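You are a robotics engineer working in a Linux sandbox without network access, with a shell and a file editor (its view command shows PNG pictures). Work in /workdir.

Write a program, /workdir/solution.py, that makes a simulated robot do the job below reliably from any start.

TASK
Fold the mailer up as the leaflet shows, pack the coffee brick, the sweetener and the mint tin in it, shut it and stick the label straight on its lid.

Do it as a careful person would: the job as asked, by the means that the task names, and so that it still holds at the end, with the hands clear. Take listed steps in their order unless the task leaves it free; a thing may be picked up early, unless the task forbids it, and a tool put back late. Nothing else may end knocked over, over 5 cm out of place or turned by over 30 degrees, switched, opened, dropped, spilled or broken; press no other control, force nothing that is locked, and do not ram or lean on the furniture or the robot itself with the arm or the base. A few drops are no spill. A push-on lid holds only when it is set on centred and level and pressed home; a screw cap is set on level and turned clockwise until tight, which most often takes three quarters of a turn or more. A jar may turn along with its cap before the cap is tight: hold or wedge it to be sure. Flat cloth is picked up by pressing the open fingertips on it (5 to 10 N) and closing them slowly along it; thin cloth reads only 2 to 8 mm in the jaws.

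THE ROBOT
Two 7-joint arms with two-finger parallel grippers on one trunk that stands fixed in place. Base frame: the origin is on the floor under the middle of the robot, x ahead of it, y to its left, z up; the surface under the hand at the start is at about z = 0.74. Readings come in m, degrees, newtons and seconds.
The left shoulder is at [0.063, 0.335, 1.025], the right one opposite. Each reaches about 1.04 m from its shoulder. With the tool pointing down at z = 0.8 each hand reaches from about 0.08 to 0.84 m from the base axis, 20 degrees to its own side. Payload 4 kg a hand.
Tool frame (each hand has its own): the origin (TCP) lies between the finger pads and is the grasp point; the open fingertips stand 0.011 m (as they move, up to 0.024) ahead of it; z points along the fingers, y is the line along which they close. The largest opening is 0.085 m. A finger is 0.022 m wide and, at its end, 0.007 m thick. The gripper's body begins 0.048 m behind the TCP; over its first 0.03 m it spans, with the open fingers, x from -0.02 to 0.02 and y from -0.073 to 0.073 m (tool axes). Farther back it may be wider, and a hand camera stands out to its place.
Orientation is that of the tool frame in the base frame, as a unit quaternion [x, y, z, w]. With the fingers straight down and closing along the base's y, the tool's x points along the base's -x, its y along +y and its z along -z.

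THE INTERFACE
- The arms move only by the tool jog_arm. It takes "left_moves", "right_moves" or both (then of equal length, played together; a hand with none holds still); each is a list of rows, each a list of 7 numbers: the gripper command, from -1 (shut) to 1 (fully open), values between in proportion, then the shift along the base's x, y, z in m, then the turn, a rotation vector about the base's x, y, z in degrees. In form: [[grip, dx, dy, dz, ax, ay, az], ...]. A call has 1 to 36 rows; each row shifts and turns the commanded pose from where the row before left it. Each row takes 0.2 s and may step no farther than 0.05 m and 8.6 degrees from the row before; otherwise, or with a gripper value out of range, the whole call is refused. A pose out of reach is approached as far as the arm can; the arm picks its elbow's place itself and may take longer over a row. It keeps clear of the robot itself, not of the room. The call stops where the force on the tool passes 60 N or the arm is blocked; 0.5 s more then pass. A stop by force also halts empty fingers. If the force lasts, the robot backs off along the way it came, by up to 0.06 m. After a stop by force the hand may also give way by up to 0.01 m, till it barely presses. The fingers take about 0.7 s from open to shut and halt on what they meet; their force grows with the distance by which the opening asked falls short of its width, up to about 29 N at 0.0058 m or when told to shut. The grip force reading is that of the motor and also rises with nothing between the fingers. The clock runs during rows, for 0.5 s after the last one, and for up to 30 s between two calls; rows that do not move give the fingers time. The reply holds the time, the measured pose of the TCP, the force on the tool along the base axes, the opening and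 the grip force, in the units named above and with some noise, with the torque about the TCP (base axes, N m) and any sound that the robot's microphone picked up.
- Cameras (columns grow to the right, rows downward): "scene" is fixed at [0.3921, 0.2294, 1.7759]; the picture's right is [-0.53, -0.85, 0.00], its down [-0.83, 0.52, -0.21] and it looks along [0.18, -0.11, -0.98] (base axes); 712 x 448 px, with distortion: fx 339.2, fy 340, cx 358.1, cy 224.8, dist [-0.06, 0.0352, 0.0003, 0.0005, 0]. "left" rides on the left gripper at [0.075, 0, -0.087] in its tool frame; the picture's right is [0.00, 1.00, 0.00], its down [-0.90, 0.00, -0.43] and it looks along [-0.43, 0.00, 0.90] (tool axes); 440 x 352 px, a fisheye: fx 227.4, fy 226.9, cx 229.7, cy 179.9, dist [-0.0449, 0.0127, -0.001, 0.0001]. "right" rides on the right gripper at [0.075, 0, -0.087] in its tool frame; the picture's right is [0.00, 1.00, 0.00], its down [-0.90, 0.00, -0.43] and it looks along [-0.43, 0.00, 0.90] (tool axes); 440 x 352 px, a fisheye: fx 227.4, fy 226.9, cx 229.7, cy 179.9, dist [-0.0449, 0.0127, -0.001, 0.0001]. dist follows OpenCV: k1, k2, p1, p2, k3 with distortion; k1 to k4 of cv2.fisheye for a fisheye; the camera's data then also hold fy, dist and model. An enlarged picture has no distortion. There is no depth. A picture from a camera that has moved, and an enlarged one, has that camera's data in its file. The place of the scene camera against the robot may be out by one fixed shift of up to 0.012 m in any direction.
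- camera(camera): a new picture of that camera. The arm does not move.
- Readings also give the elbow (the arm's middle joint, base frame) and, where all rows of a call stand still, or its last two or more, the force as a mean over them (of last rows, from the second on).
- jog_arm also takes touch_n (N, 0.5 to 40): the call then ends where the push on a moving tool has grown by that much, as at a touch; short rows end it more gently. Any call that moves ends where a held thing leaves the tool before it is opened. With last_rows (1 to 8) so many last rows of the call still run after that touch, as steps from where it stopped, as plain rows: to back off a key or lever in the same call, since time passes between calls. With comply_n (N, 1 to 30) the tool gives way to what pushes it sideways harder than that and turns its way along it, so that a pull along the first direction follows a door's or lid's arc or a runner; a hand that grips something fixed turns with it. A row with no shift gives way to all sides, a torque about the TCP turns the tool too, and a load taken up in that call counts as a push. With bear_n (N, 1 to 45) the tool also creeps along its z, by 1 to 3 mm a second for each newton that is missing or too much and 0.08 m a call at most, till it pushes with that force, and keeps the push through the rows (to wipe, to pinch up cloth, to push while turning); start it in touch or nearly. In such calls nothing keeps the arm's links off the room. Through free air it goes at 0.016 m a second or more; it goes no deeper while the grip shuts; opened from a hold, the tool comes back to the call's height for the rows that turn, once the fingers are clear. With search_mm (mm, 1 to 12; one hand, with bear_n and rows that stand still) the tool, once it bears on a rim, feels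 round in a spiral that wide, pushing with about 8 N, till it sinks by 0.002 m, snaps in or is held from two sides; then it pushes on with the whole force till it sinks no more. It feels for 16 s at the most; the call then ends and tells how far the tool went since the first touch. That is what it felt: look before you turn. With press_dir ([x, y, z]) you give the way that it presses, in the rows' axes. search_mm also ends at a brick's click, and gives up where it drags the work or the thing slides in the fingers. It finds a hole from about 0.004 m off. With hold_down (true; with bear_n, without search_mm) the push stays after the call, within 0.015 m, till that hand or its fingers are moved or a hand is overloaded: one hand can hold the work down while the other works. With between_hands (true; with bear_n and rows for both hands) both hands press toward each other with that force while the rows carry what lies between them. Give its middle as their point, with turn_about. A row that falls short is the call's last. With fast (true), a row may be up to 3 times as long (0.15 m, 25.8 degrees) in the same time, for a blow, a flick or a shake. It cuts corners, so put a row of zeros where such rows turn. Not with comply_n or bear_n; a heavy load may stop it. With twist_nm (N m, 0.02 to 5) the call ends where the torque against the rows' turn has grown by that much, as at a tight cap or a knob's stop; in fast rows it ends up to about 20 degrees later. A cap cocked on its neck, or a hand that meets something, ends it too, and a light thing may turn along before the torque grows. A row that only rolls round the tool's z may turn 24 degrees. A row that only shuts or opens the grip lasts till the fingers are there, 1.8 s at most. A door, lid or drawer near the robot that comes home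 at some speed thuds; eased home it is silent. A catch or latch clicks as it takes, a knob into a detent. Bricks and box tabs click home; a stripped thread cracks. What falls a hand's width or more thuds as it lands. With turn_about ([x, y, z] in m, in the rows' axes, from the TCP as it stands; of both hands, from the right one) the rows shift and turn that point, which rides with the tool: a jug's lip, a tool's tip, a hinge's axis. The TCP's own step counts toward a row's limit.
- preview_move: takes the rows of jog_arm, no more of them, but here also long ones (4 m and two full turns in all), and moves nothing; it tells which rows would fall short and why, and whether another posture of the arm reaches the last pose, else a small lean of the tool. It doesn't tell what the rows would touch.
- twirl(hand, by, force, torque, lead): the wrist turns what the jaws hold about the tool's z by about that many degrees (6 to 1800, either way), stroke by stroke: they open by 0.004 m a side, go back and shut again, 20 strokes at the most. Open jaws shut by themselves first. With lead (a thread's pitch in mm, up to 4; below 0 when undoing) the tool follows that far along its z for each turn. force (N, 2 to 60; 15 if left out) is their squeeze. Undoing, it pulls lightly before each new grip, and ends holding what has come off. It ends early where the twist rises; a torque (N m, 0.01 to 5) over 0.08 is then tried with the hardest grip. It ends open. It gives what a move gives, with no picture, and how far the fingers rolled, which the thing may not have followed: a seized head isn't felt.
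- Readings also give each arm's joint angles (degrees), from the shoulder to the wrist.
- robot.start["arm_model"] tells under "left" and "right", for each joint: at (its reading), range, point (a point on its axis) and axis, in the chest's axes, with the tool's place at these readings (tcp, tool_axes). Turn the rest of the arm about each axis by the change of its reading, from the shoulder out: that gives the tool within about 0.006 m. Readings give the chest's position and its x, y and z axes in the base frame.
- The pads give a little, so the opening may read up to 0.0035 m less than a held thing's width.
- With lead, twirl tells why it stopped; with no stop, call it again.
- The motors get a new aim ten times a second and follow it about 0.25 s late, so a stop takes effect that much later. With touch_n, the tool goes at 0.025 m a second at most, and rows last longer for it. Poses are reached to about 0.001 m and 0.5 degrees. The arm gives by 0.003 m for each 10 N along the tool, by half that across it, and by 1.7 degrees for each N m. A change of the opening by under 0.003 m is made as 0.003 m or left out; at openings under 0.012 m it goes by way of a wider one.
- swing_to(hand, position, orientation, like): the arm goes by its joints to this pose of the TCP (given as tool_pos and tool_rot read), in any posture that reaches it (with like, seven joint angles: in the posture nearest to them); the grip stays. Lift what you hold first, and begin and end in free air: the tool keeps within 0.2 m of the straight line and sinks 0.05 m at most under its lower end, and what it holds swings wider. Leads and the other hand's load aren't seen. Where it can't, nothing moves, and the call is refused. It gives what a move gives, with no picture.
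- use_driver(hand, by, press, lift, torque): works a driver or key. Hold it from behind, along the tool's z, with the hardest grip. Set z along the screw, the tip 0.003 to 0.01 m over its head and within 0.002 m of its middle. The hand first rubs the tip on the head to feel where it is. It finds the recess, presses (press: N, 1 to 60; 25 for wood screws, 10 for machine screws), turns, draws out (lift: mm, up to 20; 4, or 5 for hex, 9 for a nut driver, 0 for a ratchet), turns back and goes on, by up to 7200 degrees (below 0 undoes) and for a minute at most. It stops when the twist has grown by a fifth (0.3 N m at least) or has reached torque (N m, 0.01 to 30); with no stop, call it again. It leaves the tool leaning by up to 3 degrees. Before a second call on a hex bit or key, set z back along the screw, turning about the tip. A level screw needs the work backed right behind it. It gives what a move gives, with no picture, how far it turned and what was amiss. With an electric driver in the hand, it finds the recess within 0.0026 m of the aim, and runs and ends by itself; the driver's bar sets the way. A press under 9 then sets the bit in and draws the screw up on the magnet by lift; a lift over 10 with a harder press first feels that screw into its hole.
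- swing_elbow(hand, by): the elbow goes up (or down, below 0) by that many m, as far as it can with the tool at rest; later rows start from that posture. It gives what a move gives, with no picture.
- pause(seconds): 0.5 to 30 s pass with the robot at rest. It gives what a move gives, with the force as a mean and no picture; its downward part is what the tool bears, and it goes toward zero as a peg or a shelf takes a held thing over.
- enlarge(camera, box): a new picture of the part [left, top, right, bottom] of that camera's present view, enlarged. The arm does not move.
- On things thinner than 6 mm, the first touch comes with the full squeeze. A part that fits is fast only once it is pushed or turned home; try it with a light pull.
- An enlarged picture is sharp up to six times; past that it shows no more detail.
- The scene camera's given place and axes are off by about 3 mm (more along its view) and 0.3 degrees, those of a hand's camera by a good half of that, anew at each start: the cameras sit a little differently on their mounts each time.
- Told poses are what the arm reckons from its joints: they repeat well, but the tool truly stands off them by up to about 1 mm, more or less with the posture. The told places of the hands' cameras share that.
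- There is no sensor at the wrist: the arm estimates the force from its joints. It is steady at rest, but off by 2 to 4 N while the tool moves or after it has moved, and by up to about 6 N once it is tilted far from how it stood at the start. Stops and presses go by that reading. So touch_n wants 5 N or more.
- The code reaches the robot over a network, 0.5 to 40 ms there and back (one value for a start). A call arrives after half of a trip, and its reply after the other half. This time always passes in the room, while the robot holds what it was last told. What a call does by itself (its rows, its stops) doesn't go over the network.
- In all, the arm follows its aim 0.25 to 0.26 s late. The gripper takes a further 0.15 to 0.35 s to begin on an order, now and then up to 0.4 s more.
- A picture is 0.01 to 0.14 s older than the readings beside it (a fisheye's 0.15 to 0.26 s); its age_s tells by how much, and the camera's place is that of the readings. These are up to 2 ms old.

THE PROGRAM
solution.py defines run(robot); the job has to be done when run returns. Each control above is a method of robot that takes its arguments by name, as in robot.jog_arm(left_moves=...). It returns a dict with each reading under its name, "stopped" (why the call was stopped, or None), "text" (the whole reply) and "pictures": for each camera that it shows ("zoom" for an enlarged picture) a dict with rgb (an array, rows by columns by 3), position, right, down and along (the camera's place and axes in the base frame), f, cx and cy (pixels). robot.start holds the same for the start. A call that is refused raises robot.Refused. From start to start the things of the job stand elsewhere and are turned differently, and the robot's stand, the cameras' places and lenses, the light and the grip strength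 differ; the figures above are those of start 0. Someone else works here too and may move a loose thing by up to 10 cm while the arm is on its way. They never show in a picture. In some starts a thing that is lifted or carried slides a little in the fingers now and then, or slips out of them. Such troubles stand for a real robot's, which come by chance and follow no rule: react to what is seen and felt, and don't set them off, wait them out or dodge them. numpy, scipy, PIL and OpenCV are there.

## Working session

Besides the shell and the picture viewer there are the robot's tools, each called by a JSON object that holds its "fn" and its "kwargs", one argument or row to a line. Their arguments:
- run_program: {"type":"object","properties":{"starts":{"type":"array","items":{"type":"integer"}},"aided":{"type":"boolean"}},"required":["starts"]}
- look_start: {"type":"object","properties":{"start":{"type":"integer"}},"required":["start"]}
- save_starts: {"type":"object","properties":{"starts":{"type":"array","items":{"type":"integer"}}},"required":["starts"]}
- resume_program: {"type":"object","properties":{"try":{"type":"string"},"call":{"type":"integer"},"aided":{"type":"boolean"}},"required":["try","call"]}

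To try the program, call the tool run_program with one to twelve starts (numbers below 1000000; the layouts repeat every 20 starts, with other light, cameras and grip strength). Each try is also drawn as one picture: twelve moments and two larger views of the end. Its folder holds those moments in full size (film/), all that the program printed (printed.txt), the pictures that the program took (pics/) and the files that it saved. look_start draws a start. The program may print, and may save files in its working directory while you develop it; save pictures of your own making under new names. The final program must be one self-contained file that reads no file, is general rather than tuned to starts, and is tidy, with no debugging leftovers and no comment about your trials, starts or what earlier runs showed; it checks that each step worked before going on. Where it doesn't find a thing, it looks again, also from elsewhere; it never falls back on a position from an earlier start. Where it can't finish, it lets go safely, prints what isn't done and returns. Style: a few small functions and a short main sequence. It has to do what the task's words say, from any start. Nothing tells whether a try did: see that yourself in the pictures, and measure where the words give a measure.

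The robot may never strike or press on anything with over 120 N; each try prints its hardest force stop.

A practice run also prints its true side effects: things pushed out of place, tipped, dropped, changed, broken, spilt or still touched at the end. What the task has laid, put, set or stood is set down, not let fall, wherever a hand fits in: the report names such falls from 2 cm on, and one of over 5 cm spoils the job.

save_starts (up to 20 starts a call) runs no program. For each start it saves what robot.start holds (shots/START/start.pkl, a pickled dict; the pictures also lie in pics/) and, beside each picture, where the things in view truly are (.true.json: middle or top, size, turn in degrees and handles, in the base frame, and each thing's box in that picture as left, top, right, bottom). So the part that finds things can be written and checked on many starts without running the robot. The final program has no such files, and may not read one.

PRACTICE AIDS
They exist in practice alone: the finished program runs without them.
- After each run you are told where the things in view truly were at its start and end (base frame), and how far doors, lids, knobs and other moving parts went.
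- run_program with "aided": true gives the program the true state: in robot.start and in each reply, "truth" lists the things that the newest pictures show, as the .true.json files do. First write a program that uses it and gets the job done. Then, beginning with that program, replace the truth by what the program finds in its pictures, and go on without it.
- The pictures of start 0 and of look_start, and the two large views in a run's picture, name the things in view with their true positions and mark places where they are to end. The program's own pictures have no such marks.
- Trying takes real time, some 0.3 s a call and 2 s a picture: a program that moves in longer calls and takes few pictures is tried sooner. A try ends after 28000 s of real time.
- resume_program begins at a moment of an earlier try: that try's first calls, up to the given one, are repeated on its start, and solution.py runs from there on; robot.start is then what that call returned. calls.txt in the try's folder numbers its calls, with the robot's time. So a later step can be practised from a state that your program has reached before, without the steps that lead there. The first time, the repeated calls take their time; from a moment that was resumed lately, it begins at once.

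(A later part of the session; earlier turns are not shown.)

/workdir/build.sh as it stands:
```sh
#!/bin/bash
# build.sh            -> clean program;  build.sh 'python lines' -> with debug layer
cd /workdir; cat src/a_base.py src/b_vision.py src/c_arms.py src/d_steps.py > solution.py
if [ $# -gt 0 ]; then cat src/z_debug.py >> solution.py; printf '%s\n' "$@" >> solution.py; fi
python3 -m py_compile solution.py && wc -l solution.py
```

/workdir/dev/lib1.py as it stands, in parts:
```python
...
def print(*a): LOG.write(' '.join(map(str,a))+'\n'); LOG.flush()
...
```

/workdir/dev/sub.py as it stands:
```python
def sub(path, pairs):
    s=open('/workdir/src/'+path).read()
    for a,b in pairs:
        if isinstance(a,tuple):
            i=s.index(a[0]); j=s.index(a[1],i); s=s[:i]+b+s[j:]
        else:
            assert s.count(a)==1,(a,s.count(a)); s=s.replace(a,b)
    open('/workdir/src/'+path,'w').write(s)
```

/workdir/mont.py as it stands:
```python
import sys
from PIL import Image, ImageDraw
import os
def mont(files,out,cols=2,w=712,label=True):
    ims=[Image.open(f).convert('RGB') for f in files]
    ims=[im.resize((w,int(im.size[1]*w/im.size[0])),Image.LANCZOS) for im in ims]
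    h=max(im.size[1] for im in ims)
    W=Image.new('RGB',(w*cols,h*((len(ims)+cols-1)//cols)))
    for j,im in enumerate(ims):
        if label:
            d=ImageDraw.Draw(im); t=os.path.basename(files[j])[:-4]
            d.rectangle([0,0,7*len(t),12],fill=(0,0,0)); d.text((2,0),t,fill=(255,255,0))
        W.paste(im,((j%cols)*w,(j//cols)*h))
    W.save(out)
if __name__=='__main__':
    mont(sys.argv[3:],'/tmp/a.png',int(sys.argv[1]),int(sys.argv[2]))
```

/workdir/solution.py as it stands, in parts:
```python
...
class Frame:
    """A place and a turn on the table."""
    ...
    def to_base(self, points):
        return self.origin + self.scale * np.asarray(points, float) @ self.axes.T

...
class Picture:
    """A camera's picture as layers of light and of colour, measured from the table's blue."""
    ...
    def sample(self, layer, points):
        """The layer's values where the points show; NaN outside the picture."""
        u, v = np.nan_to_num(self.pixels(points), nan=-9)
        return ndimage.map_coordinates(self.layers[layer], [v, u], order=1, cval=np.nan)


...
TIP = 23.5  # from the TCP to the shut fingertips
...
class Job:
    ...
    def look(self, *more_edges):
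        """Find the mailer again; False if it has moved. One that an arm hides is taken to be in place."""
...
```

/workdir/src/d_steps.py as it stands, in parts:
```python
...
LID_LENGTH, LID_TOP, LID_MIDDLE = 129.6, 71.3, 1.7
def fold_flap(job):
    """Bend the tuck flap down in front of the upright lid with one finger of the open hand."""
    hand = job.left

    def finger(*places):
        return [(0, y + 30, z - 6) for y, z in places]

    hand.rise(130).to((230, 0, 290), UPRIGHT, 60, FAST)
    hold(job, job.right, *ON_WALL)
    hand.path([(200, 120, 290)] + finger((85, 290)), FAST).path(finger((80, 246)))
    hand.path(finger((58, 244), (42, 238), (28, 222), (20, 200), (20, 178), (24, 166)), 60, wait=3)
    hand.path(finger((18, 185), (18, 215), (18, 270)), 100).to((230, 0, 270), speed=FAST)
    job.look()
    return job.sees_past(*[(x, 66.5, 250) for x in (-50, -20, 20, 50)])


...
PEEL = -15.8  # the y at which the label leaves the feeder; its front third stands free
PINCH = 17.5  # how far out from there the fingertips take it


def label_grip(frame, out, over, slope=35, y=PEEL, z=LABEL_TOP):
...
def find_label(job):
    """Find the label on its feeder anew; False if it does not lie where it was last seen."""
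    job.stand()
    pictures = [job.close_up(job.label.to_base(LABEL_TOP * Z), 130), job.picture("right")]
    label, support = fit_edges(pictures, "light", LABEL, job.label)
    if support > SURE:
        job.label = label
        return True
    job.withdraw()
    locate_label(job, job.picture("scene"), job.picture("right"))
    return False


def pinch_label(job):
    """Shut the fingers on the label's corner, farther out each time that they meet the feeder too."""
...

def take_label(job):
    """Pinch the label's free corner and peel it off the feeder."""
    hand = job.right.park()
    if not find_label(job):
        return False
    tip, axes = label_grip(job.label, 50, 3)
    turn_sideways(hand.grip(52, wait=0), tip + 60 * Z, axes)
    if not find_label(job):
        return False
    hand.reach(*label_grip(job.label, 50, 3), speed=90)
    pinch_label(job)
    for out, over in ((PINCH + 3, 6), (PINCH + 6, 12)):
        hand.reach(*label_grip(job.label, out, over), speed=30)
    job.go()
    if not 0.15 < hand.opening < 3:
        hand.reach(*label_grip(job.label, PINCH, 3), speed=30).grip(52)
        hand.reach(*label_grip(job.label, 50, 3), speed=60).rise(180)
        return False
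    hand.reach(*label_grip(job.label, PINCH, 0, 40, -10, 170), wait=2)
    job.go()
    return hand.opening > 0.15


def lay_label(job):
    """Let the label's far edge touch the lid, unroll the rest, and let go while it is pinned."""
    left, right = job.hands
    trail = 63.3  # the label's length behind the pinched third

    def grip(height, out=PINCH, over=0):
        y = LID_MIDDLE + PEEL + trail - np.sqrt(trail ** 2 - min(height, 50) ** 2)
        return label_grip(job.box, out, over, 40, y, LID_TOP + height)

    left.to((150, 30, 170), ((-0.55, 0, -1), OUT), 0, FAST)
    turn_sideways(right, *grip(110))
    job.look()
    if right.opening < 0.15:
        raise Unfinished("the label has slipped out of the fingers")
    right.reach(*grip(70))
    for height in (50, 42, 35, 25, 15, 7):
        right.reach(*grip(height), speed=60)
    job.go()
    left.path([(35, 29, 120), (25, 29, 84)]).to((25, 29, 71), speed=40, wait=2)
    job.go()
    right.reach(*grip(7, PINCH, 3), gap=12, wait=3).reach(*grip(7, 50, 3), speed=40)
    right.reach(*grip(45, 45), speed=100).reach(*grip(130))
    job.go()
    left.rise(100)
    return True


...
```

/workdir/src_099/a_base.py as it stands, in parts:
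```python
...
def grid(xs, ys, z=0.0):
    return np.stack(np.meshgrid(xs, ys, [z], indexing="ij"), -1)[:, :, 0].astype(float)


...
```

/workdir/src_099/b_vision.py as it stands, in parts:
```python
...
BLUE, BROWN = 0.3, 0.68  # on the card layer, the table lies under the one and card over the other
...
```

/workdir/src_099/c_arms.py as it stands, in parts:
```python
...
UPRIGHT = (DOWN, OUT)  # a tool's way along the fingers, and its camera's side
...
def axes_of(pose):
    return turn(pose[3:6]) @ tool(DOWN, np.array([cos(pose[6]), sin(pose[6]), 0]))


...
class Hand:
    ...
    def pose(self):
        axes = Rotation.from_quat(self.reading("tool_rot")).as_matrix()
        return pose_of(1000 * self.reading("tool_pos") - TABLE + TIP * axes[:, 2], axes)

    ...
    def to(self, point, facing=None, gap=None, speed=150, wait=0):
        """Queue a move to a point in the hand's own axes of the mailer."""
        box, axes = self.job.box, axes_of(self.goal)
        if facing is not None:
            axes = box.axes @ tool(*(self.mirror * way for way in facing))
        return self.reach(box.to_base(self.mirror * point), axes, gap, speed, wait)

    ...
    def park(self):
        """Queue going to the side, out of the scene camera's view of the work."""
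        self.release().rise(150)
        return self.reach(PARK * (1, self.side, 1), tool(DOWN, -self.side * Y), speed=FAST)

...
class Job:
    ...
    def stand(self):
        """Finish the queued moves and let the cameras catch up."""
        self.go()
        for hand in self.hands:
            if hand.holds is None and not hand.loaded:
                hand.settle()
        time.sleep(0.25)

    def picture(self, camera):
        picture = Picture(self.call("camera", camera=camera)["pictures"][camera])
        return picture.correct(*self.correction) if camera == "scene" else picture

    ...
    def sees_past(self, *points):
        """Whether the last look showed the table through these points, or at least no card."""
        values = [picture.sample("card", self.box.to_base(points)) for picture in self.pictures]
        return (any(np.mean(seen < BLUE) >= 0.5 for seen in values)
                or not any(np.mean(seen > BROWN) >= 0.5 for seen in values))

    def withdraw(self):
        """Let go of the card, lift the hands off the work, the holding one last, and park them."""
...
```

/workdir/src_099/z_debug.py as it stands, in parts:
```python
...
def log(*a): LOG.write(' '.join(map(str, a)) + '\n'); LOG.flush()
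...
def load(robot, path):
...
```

```bash
cd /workdir && for s in 135 137 143 144; do echo "## $s"; tail -34 runs/110_start$s/calls.txt | awk '{printf "%s:%s ", $1,$4}'; echo; done; cat runs/110_start136/pics/385_right.json | head -c 900
```

```text
## 135
279:jog_arm 280:swing_elbow 281:jog_arm 282:jog_arm 283:jog_arm 284:jog_arm 285:enlarge 286:camera 287:camera 288:jog_arm 289:enlarge 290:camera 291:jog_arm 292:swing_to 293:enlarge 294:camera 295:jog_arm 296:jog_arm 297:jog_arm 298:jog_arm 299:jog_arm 300:swing_to 301:enlarge 302:camera 303:camera 304:jog_arm 305:jog_arm 306:jog_arm 307:jog_arm 308:jog_arm 309:jog_arm 310:enlarge 311:camera 312:camera 
## 137
275:jog_arm 276:swing_elbow 277:jog_arm 278:jog_arm 279:jog_arm 280:jog_arm 281:enlarge 282:camera 283:camera 284:jog_arm 285:enlarge 286:camera 287:jog_arm 288:swing_to 289:enlarge 290:camera 291:jog_arm 292:jog_arm 293:jog_arm 294:jog_arm 295:jog_arm 296:swing_to 297:enlarge 298:camera 299:camera 300:jog_arm 301:jog_arm 302:jog_arm 303:jog_arm 304:jog_arm 305:jog_arm 306:enlarge 307:camera 308:camera 
## 143
281:jog_arm 282:jog_arm 283:jog_arm 284:jog_arm 285:swing_elbow 286:enlarge 287:camera 288:camera 289:jog_arm 290:enlarge 291:camera 292:jog_arm 293:swing_to 294:enlarge 295:camera 296:jog_arm 297:jog_arm 298:jog_arm 299:jog_arm 300:jog_arm 301:swing_to 302:swing_elbow 303:enlarge 304:camera 305:camera 306:jog_arm 307:jog_arm 308:jog_arm 309:jog_arm 310:jog_arm 311:jog_arm 312:enlarge 313:camera 314:camera 
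## 144
354:jog_arm 355:swing_elbow 356:jog_arm 357:jog_arm 358:jog_arm 359:jog_arm 360:enlarge 361:camera 362:camera 363:jog_arm 364:enlarge 365:camera 366:jog_arm 367:swing_to 368:enlarge 369:camera 370:jog_arm 371:jog_arm 372:jog_arm 373:jog_arm 374:jog_arm 375:swing_to 376:enlarge 377:camera 378:camera 379:jog_arm 380:jog_arm 381:jog_arm 382:jog_arm 383:jog_arm 384:jog_arm 385:enlarge 386:camera 387:camera 
{"position": [0.4102, -0.0468, 1.0127], "right": [0.6416, 0.0069, 0.767], "down": [0.388, -0.8654, -0.3168], "along": [0.6617, 0.501, -0.5579], "f": 227.4, "cx": 229.7, "cy": 179.9, "fy": 226.9, "dist": [-0.0449, 0.0127, -0.001, 0.0001], "model": "fisheye", "age_s": 0.218}
```

```bash
cd /workdir && cat > /tmp/o.py <<'E'
import glob,re,collections
E=collections.Counter()
for d in sorted(glob.glob('runs/09[89]_*')+glob.glob('runs/104_*')):
    s=None; seq=[]
    for l in open(d+'/log.txt'):
        if l.startswith('=='): s=l.split()[2]
        for h,o in re.findall(r'\b([lr]) [-\d,]+ e\S+ F\S+ o([-\d.]+)',l):
            o=float(o)
            if s in('take_label','lay_label') and h=='r' and o<3: seq.append(o)
            elif o<1.0: E[o]+=1
    print(d[5:],seq)
print(sorted(E.items()))
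E
python3 /tmp/o.py; grep -h -A1 "== 21\|== 22" runs/104_start122/log.txt | cut -c1-150; awk '/^==/{s=$3} s=="fold_flap"' runs/104_start122/log.txt | cut -c1-200
```

```text
098_start100 [0.3, 0.3, 0.3]
098_start101 [0.4, 0.4, 0.4]
098_start102 [0.5, 0.5, 0.5]
098_start103 [0.4, 0.4, 0.4]
098_start104 []
098_start105 [0.4, 0.4, 0.4]
098_start106 [0.3, 0.3, 0.3]
098_start107 [0.3, 0.3, 0.3]
098_start108 [0.4, 0.4, 0.4]
098_start109 [0.5, 0.5, 0.5]
098_start110 [0.4, 0.4, 0.4]
098_start111 [0.3, 0.3, 0.3]
099_start112 [0.3, 0.3, 0.3]
099_start113 []
099_start114 [0.3, 0.3, 0.3, 0.3, 0.3, 0.3, 0.3, 0.3]
099_start115 [0.5, 0.5, 0.5]
099_start116 [0.5, 0.5, 0.5]
099_start117 [0.4, 0.4, 0.4]
099_start118 [0.9, 0.3, 0.3]
099_start119 [0.4, 0.4, 0.4]
099_start120 [0.3, 0.3, 0.3]
099_start121 [0.3, 0.3, 0.3]
099_start124 [0.3, 0.3, 0.3]
099_start129 [0.3, 0.3, 0.3]
104_start113 [0.4, 0.4, 0.4, 0.4]
104_start122 [0.3, 0.3, 0.3, 0.3]
104_start123 [0.3, 0.3, 0.3, 0.3]
104_start125 []
104_start126 [0.4, 0.4, 0.4, 0.4]
104_start127 [0.4, 0.4, 0.4, 0.4]
104_start128 [0.3, 0.9, 0.3, 0.3]
104_start130 [0.5, 0.5, 0.5, 0.5]
104_start131 [0.3, 0.3, 0.3, 0.3]
104_start132 []
104_start133 [0.4, 0.4, 0.4, 0.4]
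104_start134 [0.4, 0.4, 0.4, 0.4, 0.4]
[(0.0, 3190)]
== 21 fold_flap  #241 t=482
    . #242 t=484 l 230,0,291 e0,0,1 F0,0,2 o60.5 j24,21,22,81,-7,80,-92 | r 132,-15,142 e-1,0,1 F-0,0,-0 o60.5 j-8,33,-21,104,-30,44,-78
--
== 22 fold_wing left #253 t=498
    . #254 t=506 l 240,40,200 e-0,0,-0 F-0,-1,2 o0.0 j-41,47,-32,86,-30,71,120
== 21 fold_flap  #241 t=482
    . #242 t=484 l 230,0,291 e0,0,1 F0,0,2 o60.5 j24,21,22,81,-7,80,-92 | r 132,-15,142 e-1,0,1 F-0,0,-0 o60.5 j-8,33,-21,104,-30,44,-78
  look32 #245 t=484 509,31,-89 mailer: 509,31,-89 q=2.32 
    . #246 t=486 r 101,-15,69 e-2,-0,1 F-0,0,0 o60.5 j-4,42,-22,106,-32,32,-75
    . #247 t=488 r 103,-14,63 e-1,3,16 F4,-1,30 o62.4 j-6,43,-24,106,-33,31,-73
    . #248 t=489 r 102,-15,63 e0,4,17 F6,-2,31 o65.2 j-6,43,-24,107,-33,30,-72
    . #250 t=498 l 229,0,270 e-1,0,-0 F-0,1,1 o60.5 j25,21,23,84,-8,76,-91
  look33 #253 t=498 509,32,-90 mailer: 509,32,-90 q=2.04 
  sees True 0.0 0.1 0.1 0.1 | 0.7 0.8 0.8 0.7 | nan nan nan nan |
```

```bash
cd /workdir && f(){ ls runs/110_start$1/pics/*$2.png | tail -2 | head -1; }; python3 mont.py 3 560 runs/110_start136/pics/385_right.png $(f 135 right) $(f 137 right) runs/110_start136/pics/383_zoom.png $(f 135 zoom) $(f 137 zoom) runs/110_start136/film/11_688s.png runs/110_start143/pics/$(ls runs/110_start143/pics | grep zoom.png | tail -3 | head -1) runs/110_start143/film/11*.png; awk '/^==/{s=$3} s~/take_label|lay_label/' runs/099_start114/log.txt | cut -c1-150 | head -24
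```

```text
== 28 take_label  #317 t=659
    . #318 t=662 r 409,-111,270 e-1,0,-0 F0,-0,-1 o81.9 j19,6,31,103,-3,72,-77
  label True label: 655,-389,-71 q=1.00
    . #321 t=665 r 410,-111,271 e0,0,1 F0,-1,0 o52.0 j19,6,31,103,-3,72,-77
   swing #322 t=670 -39,66,2,58,-58,102,-166
  label True label: 656,-389,-70 q=1.67
    . #325 t=673 r 454,127,87 e-1,-0,0 F-2,-0,1 o52.0 j-37,76,1,50,-59,99,-165
    . #326 t=675 r 455,128,98 e-1,0,1 F-0,0,1 o0.3 j-37,75,1,51,-59,100,-166
    . #327 t=677 r 453,132,180 e-1,0,0 F-1,-0,1 o0.3 j-32,68,14,50,-68,108,-175
== 29 lay_label  #327 t=677
    . #328 t=678 l 150,30,171 e-0,-0,1 F2,2,2 o0.0 j18,34,30,94,-48,70,-58
  BLOCKED it found no way there; nothing moved l 150,30,171 e-0,-0,1 F2,2,2 o0.0 j18,34,30,94,-48,70,-58 | r 453,132,180 e-1,-0,-0 F-2,0,1 o0.3 j-32,6
    . #330 t=680 l 151,30,291 e1,-0,1 F1,1,3 o0.0 j19,26,32,82,-42,84,-71
   TEXT #331 right hand SHORT: row 3 (row 3: joint 6, 7 at its end; short by 0.019 m and 0.0 degrees)
   TEXT #332 right hand SHORT: row 1 (row 1: joint 6, 7 at its end; short by 0.032 m and 1.0 degrees)
   TEXT #333 right hand SHORT: row 1 (row 1: joint 6, 7 at its end; short by 0.021 m and 0.0 degrees)
   TEXT #334 right hand SHORT: row 1 (row 1: joint 6, 7 at its end; short by 0.018 m and 0.0 degrees)
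   TEXT #335 right hand SHORT: row 1 (row 1: joint 6, 7 at its end; short by 0.038 m and 1.0 degrees)
   TEXT #336 right hand SHORT: row 1 (row 1: joint 6, 7 at its end; short by 0.024 m and 1.0 degrees)
   TEXT #337 right hand SHORT: row 1 (row 1: joint 6, 7 at its end; short by 0.023 m and 1.0 degrees)
   TEXT #338 right hand SHORT: row 1 (row 1: joint 6, 7 at its end; short by 0.022 m and 1.0 degrees)
   TEXT #339 right hand SHORT: row 1 (row 1: joint 6, 7 at its end; short by 0.021 m and 1.0 degrees)
    . #340 t=689 l 349,-109,270 e-1,0,0 F0,1,1 o0.0 j26,6,39,104,-4,72,-76
   swing #341 t=693 -32,8,-26,102,3,71,-85
```

View /tmp/a.png

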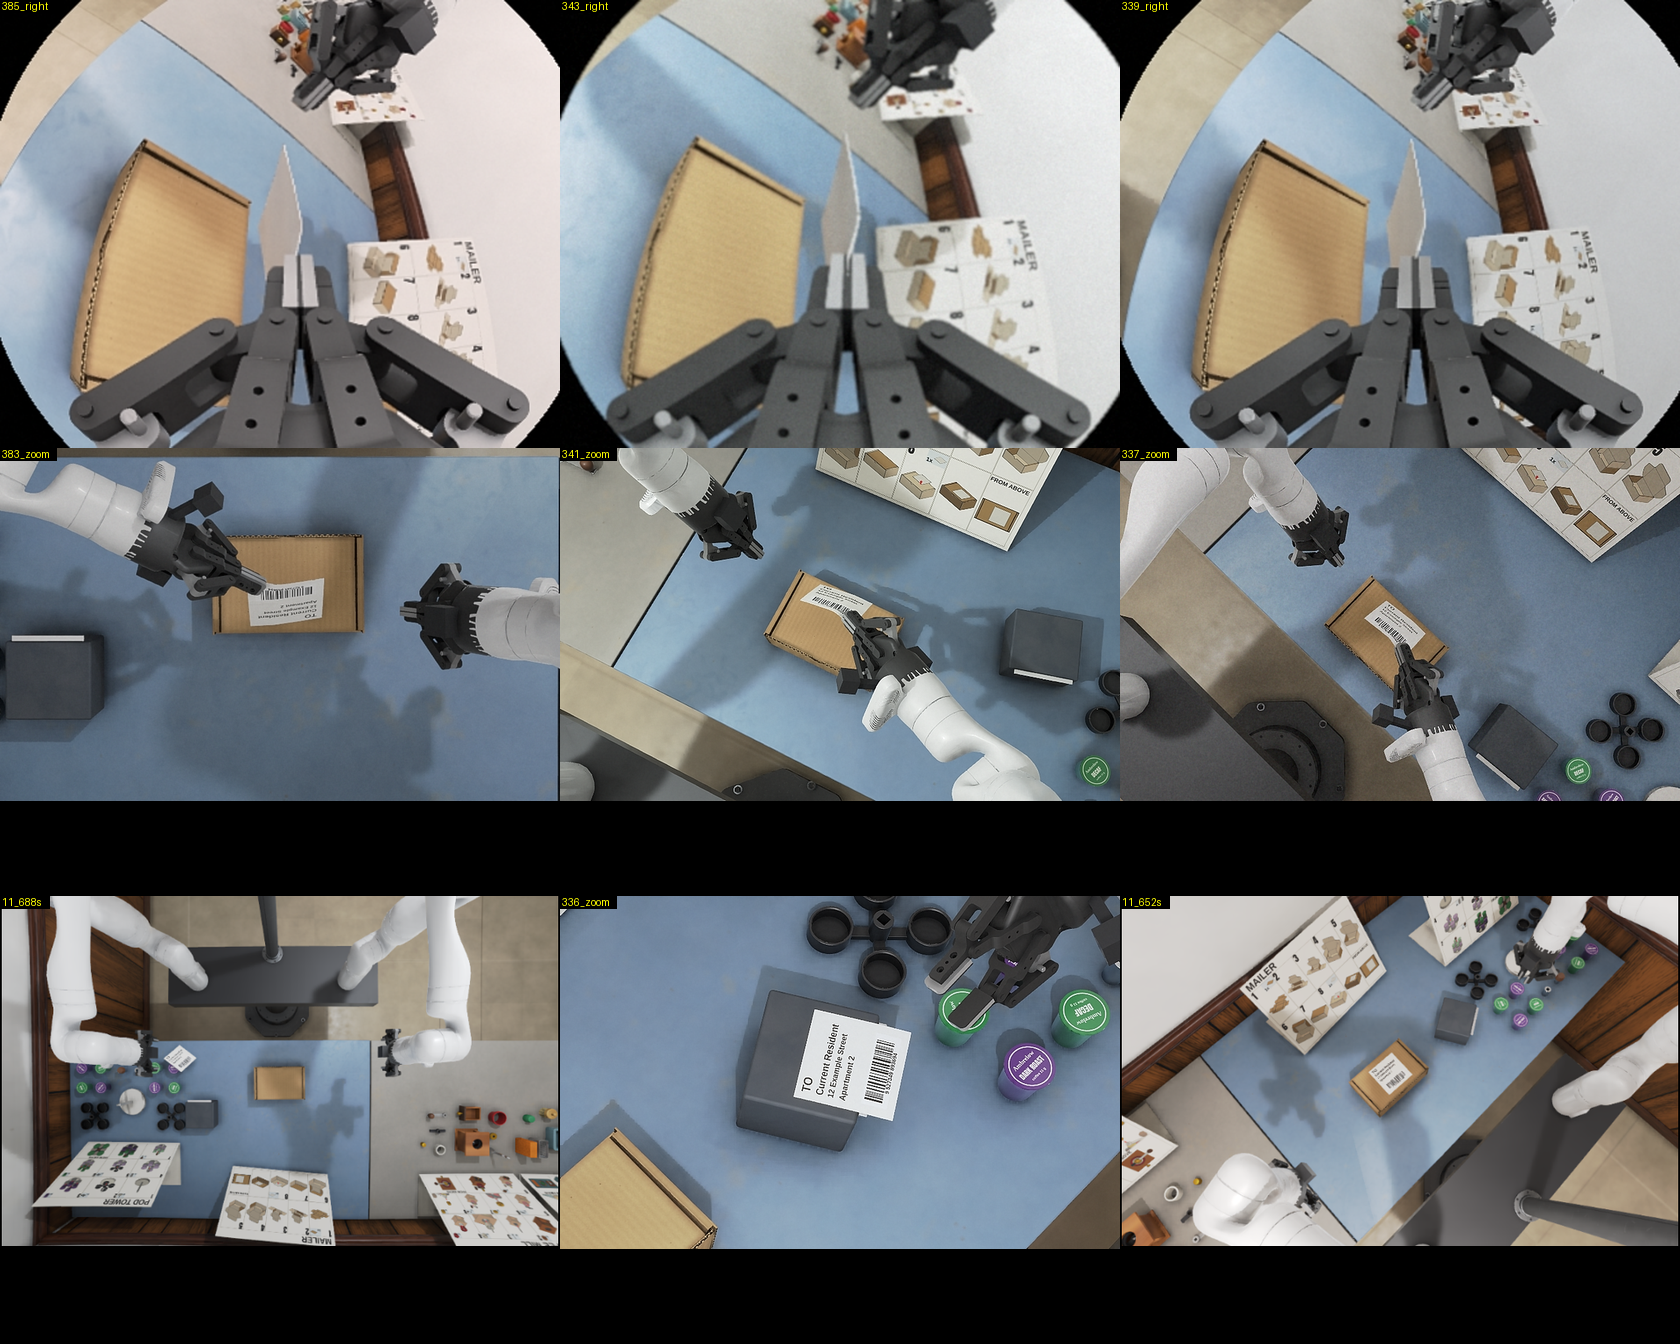

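```bash
cd /workdir && export OMP_NUM_THREADS=1 OPENBLAS_NUM_THREADS=1 && cat > /tmp/t.py <<'E'
import glob,re,pickle,json,numpy as np
from PIL import Image
exec(open('solution.py').read())
np.set_printoptions(precision=2,suppress=True,linewidth=200)
def P(f):
    d=json.load(open(f[:-4]+'.json')); d['rgb']=np.array(Image.open(f).convert('RGB')); return Picture(d)
pts=[(x,35,210) for x in (30,40,50,60,70)]
def lab(p):
    # tool axes from the camera's
    y=p.axes[0]; z=0.903*p.axes[2]-0.43*p.axes[1]; x=np.cross(y,z)
    tip=p.position-75*x+(87+TIP)*z
    return p.sample('light',np.array([tip+a*z+b*x+c*y for a,b,c in((30,10,-5),(40,10,-5),(40,15,-6),(50,15,-7),(40,15,25))]))
for d in sorted(glob.glob('runs/104_*')+glob.glob('runs/099_*')):
    s=None; L={}
    for l in open(d+'/log.txt'):
        if l.startswith('=='): s=l.split()[2]
        m=re.match(r'  look(\d+)',l)
        if m: L.setdefault(s,[]).append(int(m.group(1)))
    out=[]
    for n in L.get('fold_flap',[])[:2]:
        k=pickle.load(open(d+'/look%02d.pkl'%n,'rb')); out.append(Picture(k['pics'][1]).sample('card',Frame(*k['box']).to_base(pts)))
    for n in L.get('lay_label',[])[:1]:
        k=pickle.load(open(d+'/look%02d.pkl'%n,'rb')); out.append(lab(Picture(k['pics'][2])))
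    print(d[5:],*out)
b=Frame(513,38,-90)
for n in (338,346,362,370,386,394): print(n,P('runs/110_start139/pics/%d_left.png'%n).sample('card',b.to_base(pts)))
print(lab(P('runs/110_start136/pics/385_right.png')))
E
python3 /tmp/t.py; python3 mont.py 4 420 $(ls runs/110_start143/pics/*scene.png | head -8) runs/110_start143/film/0[2-5]*.png
```

```text
099_start112 [0.56 0.57 0.57 0.57 0.58] [0.55 0.55 0.57 0.57 0.55] [ 0.15  0.14  0.16  0.16 -0.09]
099_start113 [0.67 0.66 0.64 0.66 0.66] [0.65 0.65 0.65 0.63 0.65]
099_start114 [0.6  0.59 0.6  0.59 0.59] [0.61 0.61 0.61 0.59 0.6 ] [ 0.32  0.29  0.31  0.31 -0.62]
099_start115 [0.73 0.76 0.71 0.73 0.77] [0.69 0.72 0.74 0.76 0.74] [-0.04 -0.05 -0.05 -0.04 -0.1 ]
099_start116 [0.51 0.51 0.52 0.53 0.53] [0.53 0.53 0.53 0.53 0.52] [0.14 0.16 0.15 0.15 0.04]
099_start117 [0.59 0.58 0.56 0.57 0.6 ] [0.58 0.6  0.57 0.56 0.58] [ 0.01  0.03  0.04  0.04 -0.02]
099_start118 [-0.03  0.29  0.78  0.83  0.82] [0.84 0.81 0.8  0.82 0.85] [-0.1  -0.1  -0.1  -0.09 -0.18]
099_start119 [0.81 0.77 0.78 0.83 0.8 ] [0.81 0.77 0.79 0.81 0.8 ] [-0.02 -0.01 -0.03 -0.01 -0.19]
099_start120 [0.22 0.48 0.51 0.48 0.49] [0.48 0.49 0.47 0.48 0.5 ] [ 0.01  0.01  0.02  0.04 -0.07]
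099_start121 [0.54 0.53 0.54 0.55 0.54] [0.55 0.54 0.55 0.54 0.55] [ 0.19  0.2   0.2   0.21 -0.02]
099_start124 [0.62 0.62 0.63 0.6  0.61] [0.61 0.61 0.61 0.59 0.6 ] [ 0.09  0.09  0.1   0.1  -0.07]
099_start129 [0.73 0.77 0.75 0.74 0.71] [0.73 0.74 0.73 0.74 0.74] [-0.06 -0.07 -0.07 -0.07 -0.15]
104_start113 [0.67 0.66 0.64 0.66 0.66] [0.65 0.65 0.65 0.64 0.65] [-0.03 -0.03 -0.03 -0.03 -0.25]
104_start122 [0.49 0.72 0.77 0.78 0.81] [0.82 0.85 0.81 0.78 0.8 ] [ 0.08  0.08  0.07  0.08 -0.13]
104_start123 [0.66 0.67 0.66 0.66 0.66] [0.71 0.71 0.73 0.72 0.69] [-0.05 -0.04 -0.03 -0.05 -0.05]
104_start125
104_start126 [0.65 0.64 0.65 0.64 0.64] [0.65 0.62 0.61 0.63 0.66] [-0.11 -0.13 -0.12 -0.12 -0.03]
104_start127 [0.59 0.63 0.61 0.62 0.61] [0.62 0.62 0.62 0.61 0.61] [-0.07 -0.06 -0.06 -0.05 -0.04]
104_start128 [0.76 0.8  0.85 0.76 0.79] [0.85 0.85 0.76 0.77 0.81] [ 0.14  0.13  0.13  0.13 -0.15]
104_start130 [0.59 0.58 0.59 0.59 0.58] [0.6  0.6  0.59 0.6  0.6 ] [ 0.03  0.04  0.02  0.02 -0.12]
104_start131 [0.72 0.73 0.7  0.72 0.72] [0.72 0.74 0.73 0.74 0.77] [ 0.11  0.11  0.12  0.12 -0.02]
104_start132 [-0.01  0.1   0.37  0.5   0.49] [0.5  0.47 0.49 0.48 0.49]
104_start133 [0.58 0.59 0.6  0.57 0.58] [0.58 0.6  0.59 0.6  0.57] [ 0.15  0.15  0.14  0.15 -0.08]
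104_start134 [0.54 0.57 0.57 0.57 0.58] [0.55 0.56 0.57 0.57 0.56] [-0.01  0.    0.01  0.02 -0.18]
338 [0.56 0.74 0.77 0.8  0.79]
346 [0.84 0.84 0.86 0.81 0.85]
362 [1.04 0.76 0.79 0.77 0.8 ]
370 [0.83 0.84 0.85 0.86 0.8 ]
386 [0.88 0.7  0.77 0.77 0.79]
394 [0.82 0.81 0.82 0.76 0.8 ]
[ 0.05  0.05  0.05  0.05 -0.08]
```

View /tmp/a.png

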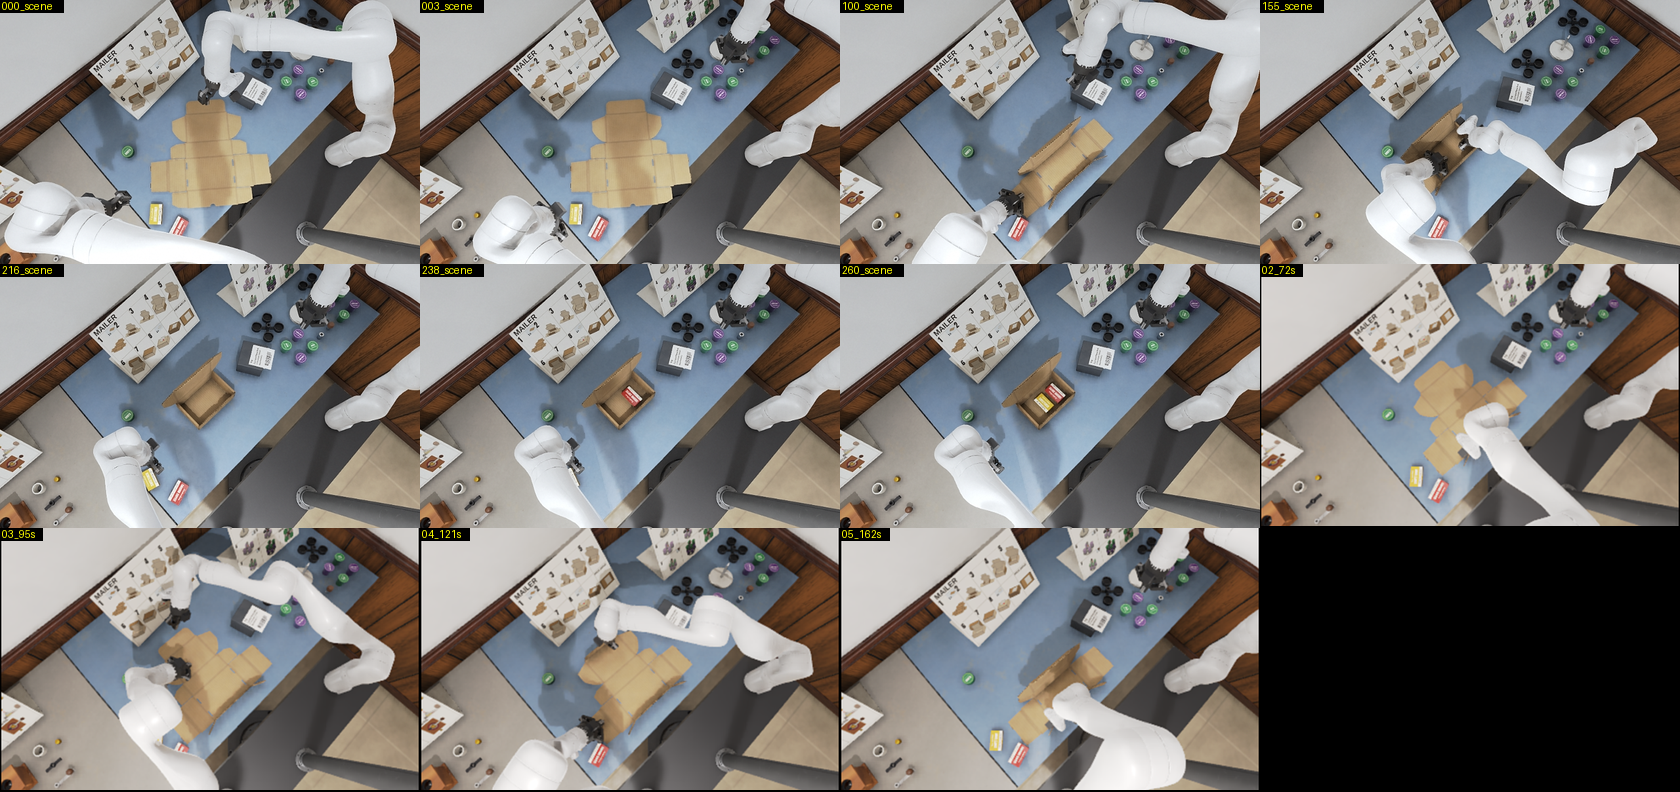

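```bash
cd /workdir && export OMP_NUM_THREADS=1 OPENBLAS_NUM_THREADS=1 && sed -i 's/for x in (30,40,50,60,70)/for x in (-20,-30,-45,-60,-70)/; s/p.sample(.light./p.sample("card"/' /tmp/t.py && cat >> /tmp/t.py <<'E'
old=[(x, 66.5, 250) for x in (-50, -20, 20, 50)]
for f in ('345_zoom','346_left','347_right'): print(f,P('runs/110_start139/pics/%s.png'%f).sample('card',b.to_base(old)))
E
python3 /tmp/t.py
```

```text
099_start112 [0.01 0.   0.06 0.22 1.46] [1.09 1.35 1.33 1.33 1.31] [ 0.5   0.49  0.48  0.48 -0.11]
099_start113 [ 0.39  0.28 -0.03  0.    0.43] [0.65 0.65 1.04 1.61 1.53]
099_start114 [-0.05 -0.05  0.03  0.21  0.77] [0.6  0.95 1.43 1.38 1.38] [0.23 0.19 0.21 0.21 0.64]
099_start115 [-0.01 -0.09 -0.11 -0.05  1.57] [1.45 1.62 1.62 1.55 1.5 ] [ 0.5   0.51  0.51  0.5  -0.12]
099_start116 [ 0.04 -0.02  0.08  0.22  1.5 ] [0.69 1.21 1.26 1.27 1.24] [ 0.47  0.44  0.47  0.45 -0.07]
099_start117 [0.03 0.06 0.1  0.3  1.22] [1.42 1.67 1.64 1.6  1.6 ] [ 0.6   0.59  0.6   0.6  -0.05]
099_start118 [ 0.02 -0.05 -0.05  0.05  1.24] [1.66 1.67 1.66 1.65 1.65] [0.7 0.7 0.7 0.7 0.6]
099_start119 [-0.03 -0.04 -0.1  -0.07  0.87] [1.56 1.71 1.73 1.73 1.7 ] [0.62 0.62 0.63 0.61 0.59]
099_start120 [-0.08  0.02  0.11  0.22  1.03] [1.35 1.33 1.27 1.24 1.21] [ 0.59  0.58  0.58  0.57 -0.12]
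099_start121 [-0.06 -0.06  0.01  0.07  1.45] [0.72 1.46 1.55 1.54 1.54] [ 0.54  0.54  0.53  0.53 -0.06]
099_start124 [ 0.01 -0.02  0.06  0.2   1.05] [1.32 1.68 1.64 1.58 1.54] [ 0.54  0.54  0.54  0.53 -0.1 ]
099_start129 [0.09 0.16 0.32 0.7  1.32] [0.74 0.92 1.79 1.83 1.84] [ 0.6   0.6   0.6   0.59 -0.03]
104_start113 [0.51 0.51 0.29 0.33 0.62] [0.68 0.65 0.92 1.66 1.66] [0.54 0.53 0.55 0.55 0.87]
104_start122 [0.08 0.06 0.03 0.1  1.32] [1.69 1.71 1.68 1.68 1.68] [ 0.57  0.58  0.57  0.56 -0.03]
104_start123 [0.08 0.06 0.07 0.08 0.99] [0.73 1.53 1.8  1.61 1.57] [ 0.53  0.52  0.52  0.53 -0.08]
104_start125
104_start126 [0.01 0.07 0.16 0.43 1.33] [1.29 1.5  1.49 1.48 1.47] [ 0.66  0.66  0.66  0.67 -0.06]
104_start127 [-0.05 -0.06  0.02  0.17  1.54] [1.58 1.58 1.57 1.53 1.47] [ 0.54  0.52  0.53  0.53 -0.08]
104_start128 [-0.    0.    0.01  0.09  1.1 ] [1.63 1.83 1.85 1.85 1.85] [0.53 0.52 0.53 0.53 0.  ]
104_start130 [0.   0.03 0.25 0.5  1.31] [1.42 1.58 1.56 1.56 1.55] [ 0.54  0.52  0.54  0.53 -0.12]
104_start131 [-0.02 -0.02  0.14  0.29  0.77] [0.74 0.74 1.31 1.33 1.33] [0.54 0.55 0.54 0.54 0.58]
104_start132 [ 0.01  0.   -0.03  0.07  1.32] [ 0.12  0.    0.02 -0.    0.08]
104_start133 [0.23 0.26 0.09 0.16 0.86] [0.57 1.24 1.69 1.7  1.7 ] [0.44 0.44 0.44 0.44 0.72]
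104_start134 [-0.03 -0.05 -0.02  0.16  0.72] [1.33 1.44 1.4  1.34 1.32] [ 0.58  0.57  0.58  0.57 -0.04]
338 [0.03 0.05 0.21 0.84 1.53]
346 [1.65 1.66 1.65 1.66 1.61]
362 [1.53 1.52 1.51 1.52 1.5 ]
370 [1.55 1.63 1.63 1.62 1.61]
386 [1.49 1.49 1.5  1.48 1.47]
394 [1.49 1.6  1.61 1.59 1.57]
[ 0.49  0.49  0.48  0.47 -0.06]
345_zoom [nan nan nan nan]
346_left [0.86 0.92 0.9  0.89]
347_right [nan nan nan nan]
```

```bash
cd /workdir && cp -r src src_110 && python3 - <<'E'
exec(open('dev/sub.py').read())
sub('d_steps.py',[
("""    return job.sees_past(*[(x, 66.5, 250) for x in (-50, -20, 20, 50)])
""","""    flap = job.box.to_base(grid((-45, -52, -60), (35,), 210))
    return np.median(job.pictures[1].sample("card", flap)) > BROWN
"""),
('''def take_label(job):''','''def holds_label(job):
    """Whether the right fingers feel the label, or else their camera sees it ahead of them."""
    hand = job.right
    if hand.opening > PAPER:
        return True
    job.stand()
    ahead = hand.pose[:3] + np.array([(10, -5, 30), (10, -5, 40), (15, -7, 50)]) @ axes_of(hand.pose).T
    return np.median(job.picture("right").sample("card", ahead)) > BLUE


def take_label(job):'''),
("if not 0.15 < hand.opening < 3:","if not PAPER < hand.opening < 3:"),
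("    return hand.opening > 0.15\n","    return holds_label(job)\n"),
("    if right.opening < 0.15:\n","    if not holds_label(job):\n"),
("PINCH = 17.5  # how far out from there the fingertips take it\n","PINCH = 17.5  # how far out from there the fingertips take it\nPAPER = 0.05  # shut fingers that read more than this have something between them\n"),
("""        job.withdraw()
        for hand in job.hands:
            hand.grip(85)
""","""        job.withdraw()
        if job.right.gap == 0 and job.right.opening > PAPER:  # the label is let go just over the lid
            job.right.to((0, 0, LID_TOP + 90), UPRIGHT).grip(85).park()
        for hand in job.hands:
            hand.grip(85)
"""),
])
E
./build.sh; cat > /tmp/s.py <<'E'
import glob,collections,numpy as np
C=collections.defaultdict(collections.Counter)
for d in sorted(glob.glob('runs/09[89]_*')+glob.glob('runs/104_*')):
    for l in open(d+'/log.txt'):
        if l.startswith('=='): s=' '.join(w for w in l.split()[2:4] if w[0]!='#')
        if l.startswith('  sees'):
            r,rest=l[7:].split(' ',1); k=''
            for part in rest.split('|')[:3]:
                v=np.array(part.split(),float)
                k+='b' if np.mean(v<0.3)>=.5 else 'C' if np.mean(v>0.68)>=.5 else 'g' if np.isfinite(v).mean()>=.5 else '-'
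            C[s][r[0]+':'+k]+=1
for s in C: print(s,dict(C[s]))
E
python3 /tmp/s.py
```

```text
1575 solution.py
crease_front_wall {'T:bbC': 26, 'T:-bC': 9, 'F:-CC': 2}
crease_flap {'T:bCb': 30, 'T:CCb': 5}
raise_lid {'T:Cbb': 15, 'T:bbb': 9, 'T:Cgb': 6, 'T:-bb': 2, 'T:gbb': 1, 'T:bgb': 2}
crease_back_wall {'T:bgb': 23, 'T:Cgb': 11, 'T:Cbb': 1}
fold_ears right {'T:bbg': 27, 'T:bbb': 20, 'T:bgb': 5, 'T:-bg': 7, 'T:-bb': 9}
crease_inner_wall right {'T:bgb': 18, 'T:-gb': 16}
raise_outer_wall right {'T:Cgb': 12, 'T:ggb': 2, 'T:-gb': 7, 'T:bgb': 12, 'T:Cbb': 1}
fold_ears left {'T:bbC': 43, 'T:CbC': 13, 'T:-bC': 9, 'T:gbC': 3}
crease_inner_wall left {'T:-bC': 14, 'T:bbC': 20}
raise_outer_wall left {'T:bbC': 18, 'T:CbC': 11, 'T:-bC': 2, 'T:gbC': 3}
fold_wing left {'T:bbb': 12, 'T:gbb': 2, 'T:bbC': 8, 'T:bbg': 11}
fold_wing right {'T:bCb': 12, 'T:bgb': 13, 'T:bbb': 8}
fold_flap {'T:bg-': 6, 'T:bC-': 4, 'F:Cg-': 2}
```

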